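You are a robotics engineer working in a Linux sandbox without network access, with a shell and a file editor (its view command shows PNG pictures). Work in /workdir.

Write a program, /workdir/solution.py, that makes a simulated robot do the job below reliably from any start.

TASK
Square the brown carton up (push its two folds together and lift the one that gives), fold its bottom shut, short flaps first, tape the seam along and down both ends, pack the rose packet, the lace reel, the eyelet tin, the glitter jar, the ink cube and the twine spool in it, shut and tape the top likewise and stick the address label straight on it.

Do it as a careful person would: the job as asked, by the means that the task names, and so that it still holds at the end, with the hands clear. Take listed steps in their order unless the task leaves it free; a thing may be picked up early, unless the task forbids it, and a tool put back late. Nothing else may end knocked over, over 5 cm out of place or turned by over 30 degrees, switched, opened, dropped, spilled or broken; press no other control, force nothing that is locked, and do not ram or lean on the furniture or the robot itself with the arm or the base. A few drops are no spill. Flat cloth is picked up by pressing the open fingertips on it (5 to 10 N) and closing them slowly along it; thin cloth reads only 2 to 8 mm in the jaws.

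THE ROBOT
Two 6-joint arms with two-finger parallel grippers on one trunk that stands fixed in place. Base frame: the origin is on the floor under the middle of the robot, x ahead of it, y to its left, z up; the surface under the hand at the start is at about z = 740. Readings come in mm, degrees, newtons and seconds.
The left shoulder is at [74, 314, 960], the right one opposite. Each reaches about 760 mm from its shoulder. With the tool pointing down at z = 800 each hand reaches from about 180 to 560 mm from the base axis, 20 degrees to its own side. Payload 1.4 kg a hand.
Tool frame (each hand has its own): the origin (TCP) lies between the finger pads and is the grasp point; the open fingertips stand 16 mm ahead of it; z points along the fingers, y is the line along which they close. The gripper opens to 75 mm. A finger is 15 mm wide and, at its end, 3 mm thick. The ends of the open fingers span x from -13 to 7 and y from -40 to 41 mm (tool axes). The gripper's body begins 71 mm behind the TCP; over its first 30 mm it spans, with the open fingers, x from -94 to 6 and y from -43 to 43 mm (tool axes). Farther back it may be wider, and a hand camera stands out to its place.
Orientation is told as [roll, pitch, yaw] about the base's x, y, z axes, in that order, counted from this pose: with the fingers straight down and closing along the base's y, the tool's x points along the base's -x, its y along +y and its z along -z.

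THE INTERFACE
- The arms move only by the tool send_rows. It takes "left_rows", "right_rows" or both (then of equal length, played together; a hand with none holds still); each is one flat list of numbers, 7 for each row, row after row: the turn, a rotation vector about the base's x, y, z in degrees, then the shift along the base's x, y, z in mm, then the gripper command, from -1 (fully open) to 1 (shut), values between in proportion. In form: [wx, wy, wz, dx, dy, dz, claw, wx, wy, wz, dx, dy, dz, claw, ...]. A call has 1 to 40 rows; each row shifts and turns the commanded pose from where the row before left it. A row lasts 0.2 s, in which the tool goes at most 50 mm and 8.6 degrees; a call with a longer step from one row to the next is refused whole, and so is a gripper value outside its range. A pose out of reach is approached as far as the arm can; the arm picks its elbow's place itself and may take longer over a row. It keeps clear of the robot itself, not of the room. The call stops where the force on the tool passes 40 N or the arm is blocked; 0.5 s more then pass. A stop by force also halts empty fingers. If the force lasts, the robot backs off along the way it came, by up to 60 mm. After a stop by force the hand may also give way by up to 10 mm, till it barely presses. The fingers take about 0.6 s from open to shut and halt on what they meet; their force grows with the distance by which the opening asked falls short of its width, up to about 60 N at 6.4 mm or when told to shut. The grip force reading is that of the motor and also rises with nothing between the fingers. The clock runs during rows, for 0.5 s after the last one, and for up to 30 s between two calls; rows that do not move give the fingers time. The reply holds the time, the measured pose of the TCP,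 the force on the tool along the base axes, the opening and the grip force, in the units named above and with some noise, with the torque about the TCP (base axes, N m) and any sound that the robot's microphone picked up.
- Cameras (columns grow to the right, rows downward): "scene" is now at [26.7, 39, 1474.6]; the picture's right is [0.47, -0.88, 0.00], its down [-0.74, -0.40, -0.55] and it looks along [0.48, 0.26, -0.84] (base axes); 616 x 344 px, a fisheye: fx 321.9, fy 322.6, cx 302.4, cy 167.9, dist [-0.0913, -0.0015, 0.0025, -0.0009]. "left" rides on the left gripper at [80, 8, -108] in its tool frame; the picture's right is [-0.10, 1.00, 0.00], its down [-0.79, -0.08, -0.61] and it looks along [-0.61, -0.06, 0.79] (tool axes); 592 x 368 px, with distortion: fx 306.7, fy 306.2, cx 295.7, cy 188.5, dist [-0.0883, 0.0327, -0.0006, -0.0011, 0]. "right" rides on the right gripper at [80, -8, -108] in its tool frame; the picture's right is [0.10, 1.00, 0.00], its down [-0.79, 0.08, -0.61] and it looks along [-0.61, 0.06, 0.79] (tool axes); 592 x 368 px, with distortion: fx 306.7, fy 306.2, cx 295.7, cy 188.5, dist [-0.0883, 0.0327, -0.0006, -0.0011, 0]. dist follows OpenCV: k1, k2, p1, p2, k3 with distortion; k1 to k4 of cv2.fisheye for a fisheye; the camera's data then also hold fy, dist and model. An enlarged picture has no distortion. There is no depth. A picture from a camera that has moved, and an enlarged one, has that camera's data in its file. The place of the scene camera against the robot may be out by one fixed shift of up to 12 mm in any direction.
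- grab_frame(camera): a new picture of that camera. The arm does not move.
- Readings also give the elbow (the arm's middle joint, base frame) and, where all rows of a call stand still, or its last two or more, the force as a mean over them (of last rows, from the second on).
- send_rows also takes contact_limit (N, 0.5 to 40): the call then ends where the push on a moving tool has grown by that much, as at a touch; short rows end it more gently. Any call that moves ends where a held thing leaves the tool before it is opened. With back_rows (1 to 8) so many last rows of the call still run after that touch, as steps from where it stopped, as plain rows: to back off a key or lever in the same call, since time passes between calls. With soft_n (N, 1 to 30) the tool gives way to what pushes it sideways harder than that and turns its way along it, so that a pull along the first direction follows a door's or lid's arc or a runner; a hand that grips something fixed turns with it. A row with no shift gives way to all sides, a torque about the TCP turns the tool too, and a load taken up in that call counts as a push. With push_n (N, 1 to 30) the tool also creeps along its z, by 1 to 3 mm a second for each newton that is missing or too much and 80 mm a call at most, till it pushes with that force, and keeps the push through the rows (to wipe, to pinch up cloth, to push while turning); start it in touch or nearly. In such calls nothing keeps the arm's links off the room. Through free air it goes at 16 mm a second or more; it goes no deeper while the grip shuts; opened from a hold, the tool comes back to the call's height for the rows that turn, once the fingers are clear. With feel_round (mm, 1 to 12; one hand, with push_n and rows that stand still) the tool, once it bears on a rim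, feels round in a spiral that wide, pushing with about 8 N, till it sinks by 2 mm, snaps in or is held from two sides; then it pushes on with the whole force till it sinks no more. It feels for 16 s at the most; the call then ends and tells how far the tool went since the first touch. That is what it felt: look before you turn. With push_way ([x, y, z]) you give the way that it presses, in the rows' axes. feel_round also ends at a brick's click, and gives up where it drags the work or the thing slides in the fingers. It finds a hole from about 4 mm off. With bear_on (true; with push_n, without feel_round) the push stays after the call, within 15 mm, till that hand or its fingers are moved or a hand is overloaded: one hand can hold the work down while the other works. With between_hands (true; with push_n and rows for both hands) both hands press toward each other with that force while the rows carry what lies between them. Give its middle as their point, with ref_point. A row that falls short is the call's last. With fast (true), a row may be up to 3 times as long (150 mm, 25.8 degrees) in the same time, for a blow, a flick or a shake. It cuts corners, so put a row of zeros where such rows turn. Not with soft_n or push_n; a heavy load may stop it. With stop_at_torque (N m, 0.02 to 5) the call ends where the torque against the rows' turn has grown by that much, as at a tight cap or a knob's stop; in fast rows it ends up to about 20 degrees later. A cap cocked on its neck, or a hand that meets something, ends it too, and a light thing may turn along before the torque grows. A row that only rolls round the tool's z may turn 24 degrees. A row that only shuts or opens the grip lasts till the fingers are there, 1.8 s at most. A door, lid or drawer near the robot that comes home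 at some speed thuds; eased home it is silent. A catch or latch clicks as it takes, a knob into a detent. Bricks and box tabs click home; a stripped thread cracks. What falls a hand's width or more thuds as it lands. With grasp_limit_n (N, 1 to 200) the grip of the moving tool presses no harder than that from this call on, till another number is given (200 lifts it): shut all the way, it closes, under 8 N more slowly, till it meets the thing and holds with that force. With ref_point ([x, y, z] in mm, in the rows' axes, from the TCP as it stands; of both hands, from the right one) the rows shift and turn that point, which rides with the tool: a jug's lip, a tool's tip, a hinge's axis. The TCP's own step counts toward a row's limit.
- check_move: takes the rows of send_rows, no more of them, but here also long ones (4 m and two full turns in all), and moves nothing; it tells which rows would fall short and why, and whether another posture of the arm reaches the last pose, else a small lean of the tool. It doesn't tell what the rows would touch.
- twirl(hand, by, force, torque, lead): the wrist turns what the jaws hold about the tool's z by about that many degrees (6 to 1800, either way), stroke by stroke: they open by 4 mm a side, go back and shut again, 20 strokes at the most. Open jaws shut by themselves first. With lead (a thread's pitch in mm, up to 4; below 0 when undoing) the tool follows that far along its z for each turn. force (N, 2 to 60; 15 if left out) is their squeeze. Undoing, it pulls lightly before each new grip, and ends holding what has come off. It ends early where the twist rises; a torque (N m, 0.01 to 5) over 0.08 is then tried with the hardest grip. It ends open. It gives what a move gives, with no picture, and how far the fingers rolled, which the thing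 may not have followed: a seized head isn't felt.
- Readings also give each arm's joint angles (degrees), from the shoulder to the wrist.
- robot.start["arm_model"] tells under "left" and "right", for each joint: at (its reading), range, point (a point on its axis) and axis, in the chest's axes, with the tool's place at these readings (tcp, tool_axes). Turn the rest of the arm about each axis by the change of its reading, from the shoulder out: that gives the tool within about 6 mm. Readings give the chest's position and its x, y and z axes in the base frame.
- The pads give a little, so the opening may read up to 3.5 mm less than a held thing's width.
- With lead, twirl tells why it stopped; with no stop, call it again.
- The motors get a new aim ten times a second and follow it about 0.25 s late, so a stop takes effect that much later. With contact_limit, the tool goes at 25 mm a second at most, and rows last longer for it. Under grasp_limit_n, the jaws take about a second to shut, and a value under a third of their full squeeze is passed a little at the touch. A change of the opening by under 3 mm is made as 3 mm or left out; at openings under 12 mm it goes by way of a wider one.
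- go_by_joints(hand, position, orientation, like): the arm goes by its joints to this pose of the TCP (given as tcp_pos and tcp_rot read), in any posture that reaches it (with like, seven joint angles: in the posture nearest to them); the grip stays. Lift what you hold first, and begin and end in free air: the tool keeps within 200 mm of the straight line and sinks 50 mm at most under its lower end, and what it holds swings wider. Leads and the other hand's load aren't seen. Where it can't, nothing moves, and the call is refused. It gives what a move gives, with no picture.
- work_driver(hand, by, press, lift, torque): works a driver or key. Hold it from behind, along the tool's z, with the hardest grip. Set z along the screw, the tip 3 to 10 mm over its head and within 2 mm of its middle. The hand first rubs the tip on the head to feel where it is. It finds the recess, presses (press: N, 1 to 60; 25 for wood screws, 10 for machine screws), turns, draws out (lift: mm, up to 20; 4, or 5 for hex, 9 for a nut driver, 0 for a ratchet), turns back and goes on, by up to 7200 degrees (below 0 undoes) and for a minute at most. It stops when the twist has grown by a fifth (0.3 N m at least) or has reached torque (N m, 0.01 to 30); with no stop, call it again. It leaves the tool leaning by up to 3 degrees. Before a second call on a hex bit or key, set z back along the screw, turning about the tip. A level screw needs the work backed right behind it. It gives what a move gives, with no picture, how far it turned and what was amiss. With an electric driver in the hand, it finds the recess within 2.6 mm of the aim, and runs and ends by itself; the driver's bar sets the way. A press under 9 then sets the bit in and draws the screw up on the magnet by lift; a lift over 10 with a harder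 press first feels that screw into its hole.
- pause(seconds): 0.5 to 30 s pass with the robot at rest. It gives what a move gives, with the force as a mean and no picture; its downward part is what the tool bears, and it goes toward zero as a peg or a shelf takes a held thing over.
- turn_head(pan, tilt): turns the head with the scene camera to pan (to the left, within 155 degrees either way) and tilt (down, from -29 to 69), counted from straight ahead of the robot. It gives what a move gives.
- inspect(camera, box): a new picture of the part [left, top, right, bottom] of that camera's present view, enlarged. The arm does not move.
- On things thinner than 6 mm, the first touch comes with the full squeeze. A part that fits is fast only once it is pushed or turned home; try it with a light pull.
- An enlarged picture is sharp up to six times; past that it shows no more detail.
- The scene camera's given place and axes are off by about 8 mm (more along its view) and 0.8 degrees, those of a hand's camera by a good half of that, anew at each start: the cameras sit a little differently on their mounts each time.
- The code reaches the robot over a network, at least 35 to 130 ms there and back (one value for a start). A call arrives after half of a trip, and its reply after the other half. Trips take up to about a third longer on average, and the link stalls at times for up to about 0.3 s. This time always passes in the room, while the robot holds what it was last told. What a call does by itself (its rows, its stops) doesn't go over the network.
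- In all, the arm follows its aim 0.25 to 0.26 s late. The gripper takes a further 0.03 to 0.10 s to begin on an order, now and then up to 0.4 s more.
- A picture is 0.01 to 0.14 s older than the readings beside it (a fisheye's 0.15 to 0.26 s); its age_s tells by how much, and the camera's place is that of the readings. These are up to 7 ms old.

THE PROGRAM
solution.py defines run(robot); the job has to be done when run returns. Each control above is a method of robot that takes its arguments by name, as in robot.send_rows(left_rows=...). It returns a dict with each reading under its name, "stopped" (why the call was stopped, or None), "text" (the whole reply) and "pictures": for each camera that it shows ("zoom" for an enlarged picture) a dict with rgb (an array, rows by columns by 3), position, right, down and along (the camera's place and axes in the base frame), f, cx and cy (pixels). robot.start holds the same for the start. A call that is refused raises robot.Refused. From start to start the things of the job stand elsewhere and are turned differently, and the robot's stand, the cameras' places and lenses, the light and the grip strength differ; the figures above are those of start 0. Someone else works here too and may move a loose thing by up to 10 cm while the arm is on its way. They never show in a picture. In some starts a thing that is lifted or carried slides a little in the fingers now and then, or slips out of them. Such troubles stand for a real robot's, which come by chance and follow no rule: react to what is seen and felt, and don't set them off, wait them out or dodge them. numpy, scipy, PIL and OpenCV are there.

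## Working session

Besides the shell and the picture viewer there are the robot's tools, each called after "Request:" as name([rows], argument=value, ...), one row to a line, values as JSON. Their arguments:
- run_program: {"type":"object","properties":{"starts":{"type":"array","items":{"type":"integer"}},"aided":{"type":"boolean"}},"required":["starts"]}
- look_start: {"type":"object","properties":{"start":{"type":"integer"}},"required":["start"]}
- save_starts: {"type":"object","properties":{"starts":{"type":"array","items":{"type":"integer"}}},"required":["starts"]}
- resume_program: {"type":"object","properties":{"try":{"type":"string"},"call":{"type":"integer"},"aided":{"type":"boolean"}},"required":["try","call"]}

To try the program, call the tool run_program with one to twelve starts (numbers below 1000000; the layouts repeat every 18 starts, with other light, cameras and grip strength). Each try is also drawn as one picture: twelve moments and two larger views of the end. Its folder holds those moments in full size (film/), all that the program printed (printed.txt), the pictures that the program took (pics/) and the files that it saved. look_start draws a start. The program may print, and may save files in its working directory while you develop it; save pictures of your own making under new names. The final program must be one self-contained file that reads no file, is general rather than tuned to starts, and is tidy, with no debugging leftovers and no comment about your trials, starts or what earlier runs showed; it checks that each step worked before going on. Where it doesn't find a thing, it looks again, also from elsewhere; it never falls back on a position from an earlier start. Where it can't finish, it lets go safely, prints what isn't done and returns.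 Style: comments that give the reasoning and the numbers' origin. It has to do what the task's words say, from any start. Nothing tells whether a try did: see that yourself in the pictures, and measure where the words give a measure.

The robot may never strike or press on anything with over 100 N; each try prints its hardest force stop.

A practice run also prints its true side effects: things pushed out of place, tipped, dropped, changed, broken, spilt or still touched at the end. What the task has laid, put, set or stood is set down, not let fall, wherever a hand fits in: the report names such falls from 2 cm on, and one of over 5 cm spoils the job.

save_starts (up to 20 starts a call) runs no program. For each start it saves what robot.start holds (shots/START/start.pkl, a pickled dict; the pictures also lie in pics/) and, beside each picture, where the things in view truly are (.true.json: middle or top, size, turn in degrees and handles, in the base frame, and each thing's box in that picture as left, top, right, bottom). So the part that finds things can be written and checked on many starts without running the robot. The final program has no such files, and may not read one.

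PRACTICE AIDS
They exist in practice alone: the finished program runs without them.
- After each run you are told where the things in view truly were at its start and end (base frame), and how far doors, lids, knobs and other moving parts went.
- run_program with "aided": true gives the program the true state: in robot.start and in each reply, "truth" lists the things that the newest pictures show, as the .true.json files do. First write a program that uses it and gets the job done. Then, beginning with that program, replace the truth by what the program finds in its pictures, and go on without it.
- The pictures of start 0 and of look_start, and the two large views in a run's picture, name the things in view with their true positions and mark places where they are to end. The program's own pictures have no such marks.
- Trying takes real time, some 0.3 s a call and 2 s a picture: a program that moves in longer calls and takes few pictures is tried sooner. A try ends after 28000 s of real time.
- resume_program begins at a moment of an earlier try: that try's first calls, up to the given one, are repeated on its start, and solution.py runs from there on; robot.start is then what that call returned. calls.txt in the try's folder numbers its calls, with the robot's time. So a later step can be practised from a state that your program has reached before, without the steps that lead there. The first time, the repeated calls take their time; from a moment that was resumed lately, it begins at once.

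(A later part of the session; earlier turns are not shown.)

```bash
cd /workdir; cat src/07_things.py src/08_setup.py
```

```text
# --------------------------------------------------------------------------- loose things

# Colours as Cameras.hues gives them (the table is zero): the mean, and how far from it counts.
WHITE = vec((0.17, -0.12, 0.55), (0.12, 0.12, 0.28))
PALE = vec((0.19, -0.11, 0.20), (0.12, 0.11, 0.70))
TEAL = vec((-0.30, -0.09, -0.10), (0.20, 0.14, 0.80))
PINK = vec((0.55, -0.29, 0.08), (0.18, 0.14, 0.45))
GOLD = vec((0.45, 0.65, -0.25), (0.25, 0.33, 0.70))
PURPLE = vec((0.57, -0.80, -0.60), (0.33, 0.40, 1.00))
WOOD = vec((0.41, 0.25, 0.07), (0.14, 0.15, 0.40))
RED = vec((1.25, -0.08, -0.90), (0.42, 0.25, 0.90))
BOARD_COLOUR = vec((0.42, 0.21, -0.50), (0.20, 0.19, 3.00))
BLACK = vec((0.20, -0.15, -1.50), (0.25, 0.20, 0.75))


class Patch:
    """A level disc (size: radius) or rectangle (size: half sides) of one colour on a thing."""

    def __init__(self, colour, height, size, centre=(0, 0), hole=None):
        self.colour, self.height, self.size, self.centre, self.hole = colour, height, size, centre, hole
        self.radius = norm(vec(*centre)) + norm(np.atleast_1d(size))

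    def pattern(self, cells, cell):
        """Weights that score 1 where the patch has its colour and a 4 mm rim round it has not."""
        def beyond(size):
            return norm(cells - self.centre) - size if np.isscalar(size) else (np.abs(cells - self.centre) - size).max(-1)

        outward = beyond(self.size)
        if self.hole is not None:
            outward = np.maximum(outward, -beyond(self.hole))
        inside = np.clip(0.5 - outward / cell, 0, 1)
        rim = np.clip(0.5 - (outward - 4) / cell, 0, 1) - inside
        inside *= 0.1 + np.exp(np.minimum(outward, 0) / 4)        # the edge tells most about the place
        return (inside / inside.sum() - rim / rim.sum()).astype(np.float32)


class Thing:
    """Something to be found and handled.

    It looks the same when turned by `symmetry` (0 if round).  A match has to score `least`,
    which is about two thirds of what it scores in plain view.
    """

    def __init__(self, name, size, symmetry, least, patches):
        self.name, self.size, self.symmetry = name, vec(*size), symmetry
        self.least, self.patches = least, patches
        self.radius = norm(self.size[:2]) / 2 if symmetry else size[0] / 2
        self.height = size[2]
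        self.place = None

    def blocks(self, place=None):
        """A box round it, or two crossed ones for a round thing."""
        place, half = place or self.place, self.size / 2
        if self.symmetry:
            return [Block(place(0, 0, TABLE + half[2]), place.axes, half)]
        return [Block(place(0, 0, TABLE + half[2]), turn(EZ, yaw), half * (0.95, 0.5, 1)) for yaw in (0, 60, 120)]


class Gun(Thing):
    """The tape gun on its side.  Its frame: the handle's middle, u toward the roller."""

    def blocks(self, place=None):
        place = place or self.place
        parts = ((3, 0, 65, 13), (127, 28, 50, 50), (205, -16, 42, 32), (52, 38, 18, 28))
        return [Block(place(u, v, TABLE + 29), place.axes, (a, b, 29)) for u, v, a, b in parts]


def things_of_the_job():
    """Sizes and marks as measured in pictures."""
    return (
        Thing("rose packet", (85, 52, 34), 180, 0.45,
              [Patch(WHITE, 34, (37, 21)), Patch(TEAL, 34, (42.5, 26), hole=(37, 21))]),
        Thing("lace reel", (54, 54, 26), 0, 0.57, [Patch(WHITE, 26, 17.5), Patch(PINK, 26, 27, hole=17.5)]),
        Thing("eyelet tin", (52, 52, 26), 0, 0.6, [Patch(PALE, 26, 25.5)]),
        Thing("ink cube", (50, 50, 24), 90, 0.28, [Patch(PURPLE, 24, (25, 25)), Patch(PURPLE, 2, (25, 25))]),
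        Thing("glitter jar", (45, 45, 39), 0, 0.52, [Patch(WHITE, 40, 16), Patch(GOLD, 40, 22.5, hole=16)]),
        Thing("twine spool", (46, 46, 38), 0, 0.65, [Patch(WOOD, 38, 23)]),
        Gun("tape gun", (307, 125, 58), 360, 0.45,
            [Patch(RED, 57, 36, (127, 27.5)), Patch(BLACK, 55, 12.5, (233, -33)), Patch(RED, 42, (62, 12), (3, 0))]),
        Thing("address label", (114, 76, 75), 180, 0.55, [Patch(WHITE, 75, (57, 38))]))


class Terrain:
    """Where the table ends and where it holds things that are none of the job's."""

    XS, YS, CELL = np.arange(120, 880, 4), np.arange(-860, 620, 4), 4
    HEIGHT = TABLE + 62               # of the stapler, the tallest of those near the work

    def __init__(self, eyes, survey, known):
        points = grid(self.XS, self.YS, [TABLE])[:, :, 0]
        bare = eyes.is_table(survey, eyes.plan_view(survey, self.XS, self.YS)).astype(np.uint8)
        table = np.zeros_like(bare)
        cv2.fillConvexPoly(table, cv2.convexHull(cv2.findNonZero(cv2.morphologyEx(bare, cv2.MORPH_OPEN, np.ones((7, 7))))), 1)
        for block in known:
            grown = Block(block.centre, block.axes, block.half + 8)
            bare |= np.isfinite(grown.entry(survey.position, points - survey.position))
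        others = cv2.morphologyEx((1 - bare) & (table | (points[..., 0] > 620)), cv2.MORPH_OPEN, np.ones((4, 4)))
        self.to_edge, self.to_others = (self.CELL * (cv2.distanceTransform(free, cv2.DIST_L2, 5) - 0.5)
                                        for free in (table, 1 - others))
        self.near_edge = float(points[:, np.abs(self.YS + 50) < 200][table[:, np.abs(self.YS + 50) < 200] > 0, 0].min())

    def read(self, distances, points):
        return sample(distances, (points[..., 1::-1] - (self.YS[0], self.XS[0])) / self.CELL)

    def distance(self, points):
        return np.hypot(np.maximum(self.read(self.to_others, points), 0), np.maximum(points[..., 2] - self.HEIGHT, 0))


class Eyes(Cameras):
    """Finds things in pictures."""

    def likeness(self, view, rgb, colour):
        spread = colour[1] * ((1.25, 1.25, 2.2) if view.arm else 1)         # a hand shades what it looks at
        return 1 / (1 + (((self.hues(view, rgb) - colour[0]) / spread)**2).sum(-1)**3).astype(np.float32)

    def match(self, view, thing, centre, reach, cell, yaws, base=TABLE, taken=()):
        """Lays each patch's plane out flat and slides the patch over it: best score and place."""
        span = int(max(patch.radius for patch in thing.patches) / cell) + int(6 / cell)
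        ticks = [np.arange(-n - span, n + span + 1) * cell for n in (np.ones(2) * reach / cell).astype(int)]
        xs, ys = centre[0] + ticks[0], centre[1] + ticks[1]
        cells = grid(*[np.arange(-span, span + 1) * cell] * 2)
        letters = np.ones((1 + 2 * int(1.6 / cell),) * 2)         # closing wipes out the print
        maps = [cv2.morphologyEx(self.likeness(view, self.plan_view(view, xs, ys, base + patch.height), patch.colour),
                                 cv2.MORPH_CLOSE, letters) for patch in thing.patches]
        spots = grid(xs[span:-span], ys[span:-span], [TABLE])[:, :, 0]
        free = np.ones(spots.shape[:2], bool)
        for block in taken:
            free &= block.distance(spots) > 10
        best = (-1, None)
        for yaw in yaws:
            own = cells @ Place(ZERO, yaw).axes[:2, :2]
            scores = free * np.mean([cv2.matchTemplate(image, patch.pattern(own, cell), cv2.TM_CCORR)
                                     for image, patch in zip(maps, thing.patches)], 0)
            if scores.max() > best[0]:
                best = scores.max(), Place(spots[np.unravel_index(scores.argmax(), free.shape)], yaw)
        return best

    def find(self, view, thing, centre, reach, yaws=None, base=TABLE, taken=()):
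        """A thing's place within `reach` of a point, coarsely and then finely; None if not there."""
        size = max(patch.radius for patch in thing.patches)
        step = 200 / size if thing.symmetry else 0                # degrees that move its rim 3.5 mm
        low, high = yaws or (0, thing.symmetry)
        place = self.match(view, thing, centre, reach, 2, np.arange(low, high + 0.1, step or 1), base, taken)[1]
        for reach, cell, part in ((5, 1, 0.33), (2, 0.5, 0.1)):
            turns = np.unique(place.yaw + step * part * np.arange(-3, 4))
            score, place = self.match(view, thing, place.centre, reach, cell, turns, base)
        self.score = score
        return place if score > thing.least else None

    def contour(self, view, carton):
        """The carton's outline in a view: plate numbers, points in the plates' frames, and for each
        the way along the edge and the way out.  Only points that nothing hides or backs are kept."""
        plates, rows = carton.plates(), []
        for number, plate in enumerate(plates):
            eye = (view.position - plate.centre) @ plate.axes
            for along, out, side, face in itertools.product((0, 1), (0, 1), (-1, 1), (-1, 1)):
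                if along != out and (eye[out] * side > plate.half[out]) != (eye[2] * face > plate.half[2]):
                    count = int(plate.half[along] / 4)
                    points = np.zeros((count, 3)) + plate.half * (side * np.eye(3)[out] + face * EZ)
                    points[:, along] = np.linspace(4 - plate.half[along], plate.half[along] - 4, count)
                    rows += [np.r_[number, point, np.eye(3)[along], side * np.eye(3)[out] + face * EZ] for point in points]
        rows = np.array(rows)
        points, tangents, normals = on_plates(plates, rows)
        pixels, across = across_edges(view, points, tangents, 0.3 * normals)
        rays = view.rays(pixels + 2 * across)
        clear = np.isinf([plate.entry(view.position, view.rays(pixels + k * across)) for plate in plates for k in (2, 7)]).all(0)
        for arm in self.rig.arms:
            centres, radii = arm.balls(arm.joints)
            clear &= (norm(np.cross(rays[:, None], centres - view.position)) > radii + 6).all(1)
        return rows[clear & view.shows(points, 8)]

    def fit_carton(self, view, carton, loose, reach):
        """Shifts, turns and bends the carton's model onto its outline; None if it will not fit."""
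        board = cv2.GaussianBlur(self.likeness(view, cv2.GaussianBlur(view.rgb, (0, 0), 0.8), BOARD_COLOUR), (0, 0), 0.8)

        def outline(model, rows):
            points, tangents, normals = on_plates(model.plates(), rows)
            return across_edges(view, points, tangents, 0.3 * normals)

        rows = self.contour(view, carton)
        points, across = on_plates(carton.plates(), rows)[0], outline(carton, rows)[1]
        shifts = grid(*[np.arange(-reach, reach + 1, 5)] * 2, [0]).reshape(-1, 1, 3)
        best = (-1, None)
        for twist in np.arange(-1, 1.01, 0.2) * min(reach / 2, 30):
            pixels = view.pixels(carton.place.centre + (points - carton.place.centre) @ turn(EZ, twist).T + shifts)
            scores = (sample(board, pixels - 7 * across) * (1 - sample(board, pixels + 7 * across))).sum(1)
            if scores.max() > best[0]:
                best = scores.max(), carton.but(place=carton.place.moved((*shifts[scores.argmax(), 0, :2], twist)))
        carton, values = best[1], np.zeros(8)
        spreads = vec(15, 15, 5, *[15 if name in loose else 1 for name in ("corner", "short", "short", "long", "long")])
        for pixel_reach in (25, 16, 9, 5, 3):
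            rows = self.contour(view, carton.varied(values))
            pixels, across = outline(carton.varied(values), rows)
            steps = np.arange(-pixel_reach - 2, pixel_reach + 2.1, 0.5)
            offsets, heights = steepest(-np.gradient(profiles(board, pixels, across, steps), 0.5, axis=1), steps, pixel_reach)
            good = (heights > 0.12) & (np.abs(offsets) < pixel_reach)
            if good.sum() < 20:
                return None
            found = (pixels + offsets[:, None] * across)[good]
            values = fit(lambda v: ((view.pixels(on_plates(carton.varied(v).plates(), rows[good])[0]) - found) * across[good]).sum(1),
                         values, spreads, pixel_reach / 2.5, rounds=2)
        self.score, self.seen = good.mean(), (view, pixels, good)
        return carton.varied(values) if good.mean() > 0.6 else None

    def survey(self, low=(170, -820), high=(830, 570)):
        """Enlarged scene pictures of a part of the table, joined as if seen straight down."""
        counts = np.ceil(np.subtract(high, low) / 380).astype(int)
        xs, ys = (np.linspace(a, b, n + 1) for a, b, n in zip(low, high, counts))
        return self.stitch([self.take(around=grid(xs[i:i + 2] + (-15, 15), ys[j:j + 2] + (-15, 15), [TABLE]).reshape(-1, 3))
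                            for i in range(counts[0]) for j in range(counts[1])], low, high)

    def stitch(self, tiles, low, high, cell=0.7):
        xs, ys = np.arange(low[0], high[0] + 90, cell), np.arange(low[1] - 60, high[1] + 60, cell)
        rgb = 0
        for view in [self.corrected(self.latest["scene"])] + tiles:
            plan = self.plan_view(view, xs, ys)
            rgb = np.where(plan.any(-1, keepdims=True), plan, rgb)
        x, y, z = view.position
        joined = View(dict(rgb=rgb, position=view.position, right=EY, down=EX, along=-EZ, f=(z - TABLE) / cell,
                           cx=(y - ys[0]) / cell, cy=(x - xs[0]) / cell))
        joined.camera, joined.arm = "scene", None
        return joined


# ---------------------------------------------------------------------------- getting ready

class Setup:
    """What the robot knows of the table, and how it comes to know it."""

    def __init__(self, robot):
        self.rig = Rig(robot)
        self.eyes = Eyes(self.rig)
        self.left, self.right = self.rig.arms
        *self.items, self.gun, self.label = things_of_the_job()
        self.carton = None

    def note(self, thing, place):
        """Remembers where a thing lies, or with None that it has left the table."""
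        thing.place = place
        self.rig.obstacles[thing.name] = thing.blocks() if place else []

    def note_carton(self, carton):
        self.carton = carton
        self.rig.obstacles["carton"] = carton.plates()

    def calibrate(self):
        """Both hands look at the flat carton from many postures; that shows their errors."""
        rig, eyes = self.rig, self.eyes
        rig.park()
        rig.read(rig.robot.turn_head(**HEAD))
        eyes.latest.clear()
        rig.obstacles["back"] = [Block(vec(900, 0, 900), np.eye(3), (340, 900, 300))]
        place = eyes.find_flat_carton()
        halves = [[place(u + a, b, TABLE) for a in (-135, 135) for b in (-165, 165)] for u in (-15, 185)]
        views = [eyes.take(around=half) for half in halves]
        outline, normals = flat_outline()
        beside = place.centre + ((outline + 25 * normals) * (1, 1, 0) + TABLE * EZ) @ place.axes.T
        for arm in rig.arms:
            for joints in eyes.viewpoints(arm, place, 15):
                try:
                    rig.travel(arm, Aim(*arm.chain(joints)[:2]), FULL_OPEN)
                except Trouble:
                    continue                                    # one view less does no harm
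                views.append(eyes.take(arm))
            rig.park(arm)
            eyes.learn_table([view for view in views if view.arm is arm], beside)
        if place.off(eyes.find_flat_carton())[0] > 8:
            raise Trouble("the carton was moved while the cameras looked at it")
        self.views = views
        self.note_carton(Carton(eyes.calibrate(views, place), lying=True, corner=2))
        for arm in rig.arms:
            rig.forget_aim(arm, told=arm.told)

    def survey(self):
        """Finds everything on the table."""
        rig, eyes = self.rig, self.eyes
        rig.park()
        view = self.view = eyes.survey()
        known = self.carton.plates()
        searches = [(self.gun, vec(390, -500, 0), (220, 260), (-45, 55)), (self.label, vec(650, -280, 0), (190, 240), None)]
        for thing, centre, reach, yaws in searches + [(item, vec(470, 70, 0), (290, 420), None) for item in self.items]:
            self.note(thing, eyes.find(view, thing, centre, reach, yaws, taken=known))
            if thing.place is None:
                raise Trouble(f"the {thing.name} is not to be seen")
            if thing is not self.label:
                known += thing.blocks()
        rig.terrain = Terrain(eyes, view, known)
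        # The instruction card leans back from about 70 mm behind the label's middle.
        rig.obstacles["back"] = [Block(vec(self.label.place.centre[0] + 255, 0, 880), np.eye(3), (200, 900, 140))]
```

```bash
cd /workdir; cat src/09_handling.py src/10_flat.py
```

```text
# ------------------------------------------------------------------- handling small things

GENTLE = 10                           # N: holds any of the six things and dents none
HOVER = 75                            # mm back from a grasp, where the hand's camera sees the thing


class Grasp:
    """How a hand holds a thing: it leans by `pitch` toward `yaw`, counted from the thing's own."""

    def __init__(self, arm, thing, yaw, pitch):
        self.arm, self.thing, self.yaw, self.pitch = arm, thing, yaw, pitch
        self.opening = min(thing.size[1] + 20, FULL_OPEN)

    def at(self, place, base=TABLE):
        """The aim with the thing standing at a place.  A high hold leaves room to its neighbours."""
        axes = leaning(heading(place.yaw + self.yaw), self.pitch)
        pads = place(0, 0, base + self.thing.height - 8)
        return Aim(pads + axes @ vec(3, 0, 9), axes)


class Handling(Setup):
    """Picks things up, sets them down and drags them."""

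    def fits(self, arm, aims, opening, ignore=()):
        """Room that a hand has at some aims close to the table, to limits and to other things."""
        room = arm.room(*aims)
        if room > 0:
            joints = [arm.solve(aim.tip, aim.axes)[0] for aim in aims]
            room = min(room, self.rig.gap(arm, joints, opening, TABLE - 8, ignore).min() + 3)
        return room

    def ease(self, grasp, place):
        aim = grasp.at(place)
        aims = aim, aim.back(HOVER), aim.shifted(50 * EZ)
        return self.fits(grasp.arm, aims, grasp.opening, [grasp.thing.name])

    def grasps(self, arm, thing, place, steepest_lean=45):
        """The best grasp for each lean that has one, the most upright and roomy first."""
        outward = yaw_of(place.centre - arm.points[0]) - place.yaw
        yaws = np.arange(0, 360, thing.symmetry) if thing.symmetry else outward + np.arange(-90, 91, 15)
        rated = []
        for pitch in range(-10, steepest_lean + 1, 5):
            options = [Grasp(arm, thing, yaw, pitch) for yaw in yaws]
            room, grasp = max(((min(self.ease(g, place), 12) - abs(wrap(g.yaw - outward)) / 90, g)
                               for g in options), key=lambda pair: pair[0])
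            if room > 1:
                rated.append((room - abs(pitch) / 2, grasp))
        return [grasp for _, grasp in sorted(rated, key=lambda pair: -pair[0])]

    def look_for(self, thing):
        """Finds a thing anew with the scene camera, near its old place and then anywhere."""
        self.rig.park()
        others = [block for name, blocks in self.rig.obstacles.items() if name != thing.name for block in blocks]
        near = [thing.place.centre + vec(x, y, TABLE) for x in (-190, 190) for y in (-190, 190)]
        place = (self.eyes.find(self.eyes.take(around=near), thing, thing.place.centre, 130, taken=others)
                 or self.eyes.find(self.eyes.survey(), thing, vec(470, -100, 0), (290, 600), taken=others))
        if place is None:
            raise Trouble(f"the {thing.name} is not to be seen")
        self.note(thing, place)

    def still_there(self, arm, thing):
        """Checks a thing's place with the hand's camera; False if it has been moved far."""
        old = thing.place
        yaws = (old.yaw - 12, old.yaw + 12) if thing.symmetry else None
        place = self.eyes.find(self.eyes.take(arm), thing, old.centre, 12, yaws)
        if place is None:
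            self.look_for(thing)
            return False
        self.note(thing, place if thing.symmetry else Place(place.centre, old.yaw))
        return True

    def pick(self, grasp):
        """Lifts a thing.  False, with the hand empty and clear, if the plan has to be made anew."""
        rig, arm, thing = self.rig, grasp.arm, grasp.thing
        rig.travel(arm, grasp.at(thing.place).back(HOVER), grasp.opening)
        if not self.still_there(arm, thing):
            return False
        aim = grasp.at(thing.place)
        rig.move(arm, aim.back(45))
        rig.settle(arm, within=1.5)
        if rig.move(arm, aim, may_stop=True, contact_limit=18):
            rig.grip(arm, 0, GENTLE)
            if self.holds(grasp) and rig.shift(arm, 50 * EZ, rest=1, may_stop=True) and self.holds(grasp):
                middle = (thing.place(0, 0, TABLE + thing.height / 2) - aim.tip) @ aim.axes
                arm.cargo = vec((*middle, thing.radius))
                self.rig.obstacles[thing.name] = []
                return True
        self.let_go(grasp)
        self.look_for(thing)
        return False

    def holds(self, grasp):
        return -7 < grasp.arm.width - grasp.thing.size[1] < 3

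    def let_go(self, grasp, opening=None):
        arm = grasp.arm
        self.rig.grip(arm, opening or grasp.opening)
        arm.cargo = arm.cargo[:0]
        self.rig.move(arm, arm.aim.back(HOVER - 15) if arm.aim.tip[2] < TABLE + 40 else arm.aim)

    def put(self, grasp, place):
        """Carries a held thing to a place on the table and sets it down."""
        rig, arm, aim = self.rig, grasp.arm, grasp.at(place)
        rig.travel(arm, aim.shifted(50 * EZ))
        rig.move(arm, aim.shifted(8 * EZ))
        rig.move(arm, aim.shifted(-EZ), step=3)
        self.let_go(grasp)
        self.note(grasp.thing, place)

    def pressing(self, place, spot, yaw, pitch):
        """The aim for both fingertips to lie on a spot (u, v, z) of a thing at a place."""
        axes = leaning(heading(place.yaw + yaw), pitch)
        return Aim(place(*spot) - 7 * axes[:, 0], axes)

    def plan_drag(self, arm, name, start, end, spots, opening):
        """The spot, yaw and lean with which a hand best drags a thing; None if there is none."""
        end = Place(end.centre, start.yaw + wrap(end.yaw - start.yaw))
        outward = np.mean([yaw_of(place.centre - arm.points[0]) - place.yaw for place in (start, end)])
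        best = (2, None)
        for spot in spots:
            for pitch in (20, 30, 40):
                for yaw in outward + vec(0, -20, 20, -40, 40):
                    aims = [self.pressing(place, spot, yaw, pitch) for place in (start, end)]
                    aims += [aims[0].toward(aims[1], 0.5)] + [aim.shifted(55 * EZ) for aim in aims]
                    rating = min(self.fits(arm, aims, opening, [name]), 15) - pitch / 20 + 2
                    if rating > best[0]:
                        best = rating, (spot, yaw, pitch)
        return best[1]

    def drag(self, arm, start, end, plan, opening, force):
        """Presses on a thing with both fingertips and slides it; they grip better than the table."""
        rig = self.rig
        first, last = (self.pressing(place, *plan) for place in (start, end))
        rig.move(arm, first.shifted(8 * EZ))
        rig.settle(arm, within=1.5)
        height = rig.bear(arm, first, -force * EZ)[2] * EZ
        pull = 0.4 * force * unit(last.tip - first.tip + 1e-6)
        rig.move(arm, *[aim.shifted(height).pushing(pull - force * EZ) for aim in (first, last)], step=8, rest=1)
        rig.push_home(arm, force)
        rig.lift_off(arm, 50 * EZ)

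    def room_at(self, thing, points, radius):
        """Gaps that a disc at each of some points on the table leaves to everything else."""
        terrain = self.rig.terrain
        room = np.minimum(terrain.distance(points), terrain.read(terrain.to_edge, points) + 15)
        for name, blocks in self.rig.obstacles.items():
            for block in blocks if name != thing.name else ():
                room = np.minimum(room, block.distance(points))
        return room - radius

    def plan_move(self, thing, keep_out):
        """A grasp, and a free place outside some blocks where the left hand can take it again."""
        spots = grid(np.arange(225, 680, 8), np.arange(0, 580, 8), [TABLE + 10]).reshape(-1, 3)
        radius = (thing.radius + thing.size[0] / 2) / 2
        room = self.room_at(thing, spots, radius)
        usable = (room > 16) & (np.min([block.distance(spots) for block in keep_out], 0) > thing.radius + 3)
        stretch = np.maximum(norm(at_height(self.left.points[0], TABLE) - spots) - 450, 0)
        # Just enough room for fingers is best: that leaves the most for the things to come.
        cost = np.abs(room - 30) * np.where(room < 30, 2, 0.1) + stretch / 5 + norm(spots - thing.place.centre) / 60
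        spots = spots[usable][np.argsort(cost[usable])]
        for arm in self.rig.arms:
            near = spots[norm(spots - at_height(arm.points[0], TABLE)) < 620]
            for grasp in self.grasps(arm, thing, thing.place):
                for spot in near[:150:3]:
                    for swing in (0, -30, 30, -60, 60):
                        place = Place(spot, yaw_of(spot - arm.points[0]) - grasp.yaw + swing)
                        if self.ease(grasp, place) > 4:
                            return grasp, place
        return None

    def plan_turn(self, thing):
        """For a box that lies too far off and askew: a drag after which a hand can take it."""
        for arm in sorted(self.rig.arms, key=lambda arm: norm(thing.place.centre - arm.points[0])):
            outward = yaw_of(thing.place.centre - arm.points[0])
            yaw = thing.place.yaw + wrap(outward - thing.place.yaw, thing.symmetry or 1)
            ends = thing.place(0, 0, TABLE + 10) + grid(np.arange(-90, 21, 10), np.arange(-90, 91, 10), [0]).reshape(-1, 3)
            ways = np.linspace(thing.place(0, 0, TABLE + 10), ends, 5)[1:]
            room = self.room_at(thing, ways, thing.radius)
            cost = norm(ends - arm.points[0]) / 8 - np.minimum(room[-1], 25) - 3 * np.minimum(room.min(0), 0)
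            for end in ends[np.argsort(cost)[:6]]:
                place = Place(end, yaw)
                if self.grasps(arm, thing, place):
                    plan = self.plan_drag(arm, thing.name, thing.place, place, [(0, 0, TABLE + thing.height)], 30)
                    if plan:
                        return arm, place, plan
        return None

    def move_aside(self, thing, keep_out):
        """Takes a thing to the left, out of some blocks.  False if there is no way to do it now."""
        for _ in range(5):
            move = self.plan_move(thing, keep_out)
            if move:
                self.rig.park(*[arm for arm in self.rig.arms if arm is not move[0].arm])
                if self.pick(move[0]):
                    self.put(*move)
                    return True
                continue
            twist = self.plan_turn(thing)
            if twist is None:
                return False
            arm, end, plan = twist
            self.rig.park(*[other for other in self.rig.arms if other is not arm])
            self.rig.travel(arm, self.pressing(thing.place, *plan).shifted(55 * EZ), 30)
            if self.still_there(arm, thing):
                self.drag(arm, thing.place, end, plan, 30, 5)
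                self.note(thing, end)
                self.look_for(thing)
        return False


# ---------------------------------------------------------------- making room, squaring up

WORK_X = 395.0                        # nearer, the base plate is in the tape gun's way


class Squaring(Handling):
    """Brings the flat carton to where both hands work well, and squares it up there."""

    def choose_places(self):
        """As far right as the gun allows, for the things to be packed lie on the left."""
        for y in range(-30, 101, 10):
            # The left hand needs 25 mm of table in front of the carton, the right one room beside it.
            place = Place(vec(max(390, self.rig.terrain.near_edge + 162), y, 0), -90)
            fold = np.array([place(LENGTH / 2 + WIDTH, v, TABLE + 10) for v in range(-140, 141, 20)])
            aims = [self.under_fold(place, 0, -20, 36), self.under_fold(place, 16, 20, 52)]
            if (min(block.distance(fold).min() for block in self.gun.blocks()) > 15
                    and self.fits(self.right, aims, FULL_OPEN, ["carton"] + [item.name for item in self.items]) > 4):
                break
        self.flat_place = place
        self.work = vec(WORK_X, np.clip(y - 40, -45, 20), 0)

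    def flat_footprint(self, place):
        return Block(place(WIDTH / 2, 0, TABLE), place.axes, ((LENGTH + WIDTH) / 2 + 12, FLAP + 62, 50))

    def keep_out(self):
        """Where the flat carton will slide, the left hand will stop it, and the carton will stand."""
        start, end = self.carton.place, self.flat_place
        way = [Place(start.centre + share * (end.centre - start.centre), start.yaw + share * (end.yaw - start.yaw))
               for share in np.linspace(0, 1, 5)]
        return [*map(self.flat_footprint, way), Block(end(-150, 30, TABLE), end.axes, (65, 65, 50)),
                Block(at_height(self.work, TABLE) - 400 * EY, np.eye(3), (400, 565, 50))]

    def in_the_way(self, blocks):
        return sorted((item for item in self.items
                       if min(block.distance(item.place(0, 0, TABLE)) for block in blocks) < item.radius - 4),
                      key=lambda item: item.place.centre[1])

    def make_room(self):
        """Moves the things that are in the way; the far ones may have to wait for the carton's move."""
        self.choose_places()
        for _ in range(2):
            for item in self.in_the_way(self.keep_out()):
                self.move_aside(item, self.keep_out())
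        left_over = self.in_the_way(self.keep_out()[1:5])
        if left_over:
            raise Trouble(f"the {left_over[0].name} cannot be got out of the carton's way")
        self.slide_flat_carton()
        for item in self.in_the_way(self.keep_out()):
            if not self.move_aside(item, self.keep_out()):
                raise Trouble(f"the {item.name} cannot be got out of the way")

    def see_flat_carton(self):
        """Locates the flat carton with the scene camera."""
        eyes = self.eyes
        self.rig.park()
        place = eyes.find_flat_carton()
        view = eyes.take(around=[place(u, v, TABLE) for u in (-150, 320) for v in (-165, 165)])
        values = np.zeros(3)
        for reach in (25, 10, 4):
            edges = eyes.flat_edges(view, place.moved(values), reach)
            if len(edges[0]) < 40:
                raise Trouble("the flat carton's edges do not show")
            values = fit(lambda v: outline_misses(view, place.moved(v), edges), values, vec(30, 30, 6), reach / 3)
        self.note_carton(self.carton.but(place=place.moved(values)))
        return self.carton.place

    def slide_flat_carton(self):
        arm, goal = self.right, self.flat_place
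        spots = [(WIDTH / 2 + 25, v, TABLE + 13) for v in (-70, 0)]
        for _ in range(4):
            place = self.see_flat_carton()
            distance, twist = place.off(goal)
            if distance < 10 and twist < 3:
                return
            plan = self.plan_drag(arm, "carton", place, goal, spots, FULL_OPEN)
            if plan is None:
                break
            self.rig.travel(arm, self.pressing(place, *plan).shifted(70 * EZ), FULL_OPEN)
            self.drag(arm, place, goal, plan, FULL_OPEN, 8)
        raise Trouble("the flat carton could not be slid into place")

    def under_fold(self, place, angle, depth, lean, force=0):
        """The right hand's lower finger, reaching `depth` past the right fold as that rises by `angle`.

        Any force goes toward the left fold; one that went higher would only tip the whole tube.
        """
        axes = leaning(-place.u, lean, -place.v)
        fold = place(LENGTH / 2 + (WIDTH + 2) * cos(angle), -15, TABLE + BOARD + WIDTH * sin(angle))
        point = fold + axes @ vec(0, -3, depth)
        point[2] = max(point[2], TABLE + 3)
        return finger_aim(point, axes, -1).pushing(force * unit(place(-LENGTH / 2, -15, TABLE) - fold), point)

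    def at_left_fold(self, place, u, lean, z=TABLE + 6):
        return Aim(place(u, -10, z), leaning(place.u, lean, -place.v))

    def on_top_wall(self, place, angle, lean, above=0):
        """The right hand astride the upper right corner, its upper finger on the top wall."""
        point = place(50, -5, TABLE + 6 + 172 * sin(angle) + above)
        return finger_aim(point, leaning(-place.u, lean, -place.v), 1)

    def pin_lower_layer(self):
        """Sets a left fingertip on the lower long flap, which sticks out 3.5 mm from the short one above."""
        rig, arm, place = self.rig, self.left, self.carton.place
        edge = -SHORT_WALL / 2 - FLAP

        def pin(v, z):
            return finger_aim(place(35, v, z + 1), leaning(place.v, 38, -place.u), -1)

        rig.travel(arm, pin(edge - 14, TABLE + 75), FULL_OPEN)
        rig.move(arm, pin(edge - 14, TABLE + 5), step=15)
        table = TABLE + rig.bear(arm, pin(edge - 14, TABLE), -5 * EZ)[2]
        for further in (0, 4, 8):
            # The tip goes into the gap between the layers, till it nudges the carton, and then down.
            rig.move(arm, arm.aim.slack(), pin(edge - 9 + further, table + 5.5), step=3)
            rig.settle(arm)
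            rig.move(arm, pin(edge + 5 + further, table + 5.5), pin(edge + 7 + further, table + BOARD), step=2)
            if rig.bear(arm, arm.aim.shifted(1.5 * place.v), -14 * EZ)[2] > -1.7:
                return
        rig.lift_off(arm, 70 * EZ)
        raise Trouble("the finger does not get on the carton's lower layer")

    def open_tube(self):
        """Pushing the folds together only jams a tube that lies dead flat, so the right fold is
        first lifted a little while the lower layer is pinned; then the push raises it."""
        rig, left, right = self.rig, self.left, self.right
        place = self.carton.place
        beside = self.under_fold(place, 0, 0, 36).shifted(10 * place.u)
        rig.travel(right, beside.shifted(70 * EZ), FULL_OPEN)
        rig.move(right, beside.shifted(3 * EZ), step=15)
        beside = beside.shifted(rig.bear(right, beside.shifted(-2 * EZ), -4 * EZ)[2] * EZ)
        rig.move(right, beside.shifted(2 * EZ), step=3)
        self.pin_lower_layer()
        self.mark("pinned")
        rig.move(right, beside.shifted(-6 * place.u))
        rig.settle(right)
        lifting = [self.under_fold(place, *at).pushing(2 * (EZ - place.u)) for at in ((6, 14, 36), (14, 20, 40), (16, 22, 52))]
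        rig.move(right, beside.shifted(-19 * place.u), *lifting, step=4)
        rig.wait(5)                                             # the creases creep, and keep more of it
        self.mark("primed")
        rig.follow({left: [left.aim.slack().shifted(shift) for shift in (4 * EZ, 14 * EZ - 10 * place.v)],
                    right: [right.aim.slack()]}, step=3)
        rig.shift(left, 70 * EZ - 6 * place.v, step=25)
        self.note_carton(self.carton.but(corner=15))
        rig.travel(left, self.at_left_fold(place, -138, 25, TABLE + 100), 0)
        rig.move(left, self.at_left_fold(place, -138, 25, TABLE + 5), step=12)
        rig.settle(left)
        rig.move(left, self.at_left_fold(place, -124, 25, TABLE + 5).pushing(place.u), step=4)
        rig.bear(left, self.at_left_fold(place, -124, 25, TABLE + 1), -10 * EZ)
        self.mark("stop")
        # The fold would slide up a finger that leans far, so the hand rights itself to push.
        stop = left.aim
        for angle, lean, force in ((16, 35, 3), (16, 20, 7), (17, 20, 16), (24, 20, 12), (32, 20, 8), (45, 20, 5), (60, 20, 4)):
            rig.follow({right: [self.under_fold(place, angle, 7 + lean / 3, lean, force)],
                        left: [stop.pushing(0.7 * force * place.u)]}, step=5)
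            self.mark(f"a{angle}")
        rig.follow({right: [self.under_fold(place, angle, 14, 16, 3) for angle in (75, 90)],
                    left: [self.at_left_fold(place, -124, lean).pushing(2 * place.u) for lean in (30, 36)]}, step=6)
        self.mark("square")

    def over_bend(self):
        """Let go at 90 degrees, the tube falls back to 30.  Bent to its limit of 135, it keeps 90."""
        rig, left, right = self.rig, self.left, self.right
        place = self.carton.place
        stages = ((91, 38, 3), (100, 45, 2), (110, 52, 0), (120, 58, -2))    # corner, left lean, right height
        rig.follow({right: [self.on_top_wall(place, angle, 12, above) for angle, _, above in stages],
                    left: [self.at_left_fold(place, -122 - 172 * cos(angle), lean) for angle, lean, _ in stages]}, step=6)
        self.mark("bent")
        rig.shift(left, -30 * place.u + 8 * EZ, step=6)
        rig.move(left, self.at_left_fold(place, -150, 58, TABLE + 70), self.at_left_fold(place, -250, 30, TABLE + 180), step=25)
        rig.move(right, self.on_top_wall(place, 128, 10), self.on_top_wall(place, 135, 8).pushing(-10 * EZ), step=5)
        rig.wait(12)
        self.mark("held")
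        rig.move(right, *[self.on_top_wall(place, angle, 5) for angle in (130, 115, 90)], step=6)
        rig.shift(right, 30 * EZ + 15 * place.u, step=6)
        rig.move(right, Aim(right.aim.tip + 130 * place.u, leaning(place.v, 20)), step=25)
        self.note_carton(self.carton.but(place=Place(place(107, 0, 0), place.yaw), corner=93))

    def see_carton(self, expected, loose=(), park=True):
        """Locates the carton with the scene camera; `loose` names the angles that are in doubt."""
        if park:
            self.rig.park()
        corners = np.array([plate.centre + plate.axes @ (plate.half * (a, b, 0))
                            for plate in expected.plates() for a in (-1, 1) for b in (-1, 1)])
        for margin, reach in ((35, 20), (130, 115)):
            view = self.eyes.take(around=np.r_[corners + margin * (EX + EY), corners - margin * (EX + EY)])
            carton = self.eyes.fit_carton(view, expected, loose, reach)
            if carton:
                self.note_carton(carton)
                if margin < 50:
                    return carton
                return self.see_carton(carton, loose, False)
        raise Trouble("the carton does not look as it should")

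    def mark(self, word):
        pass
```

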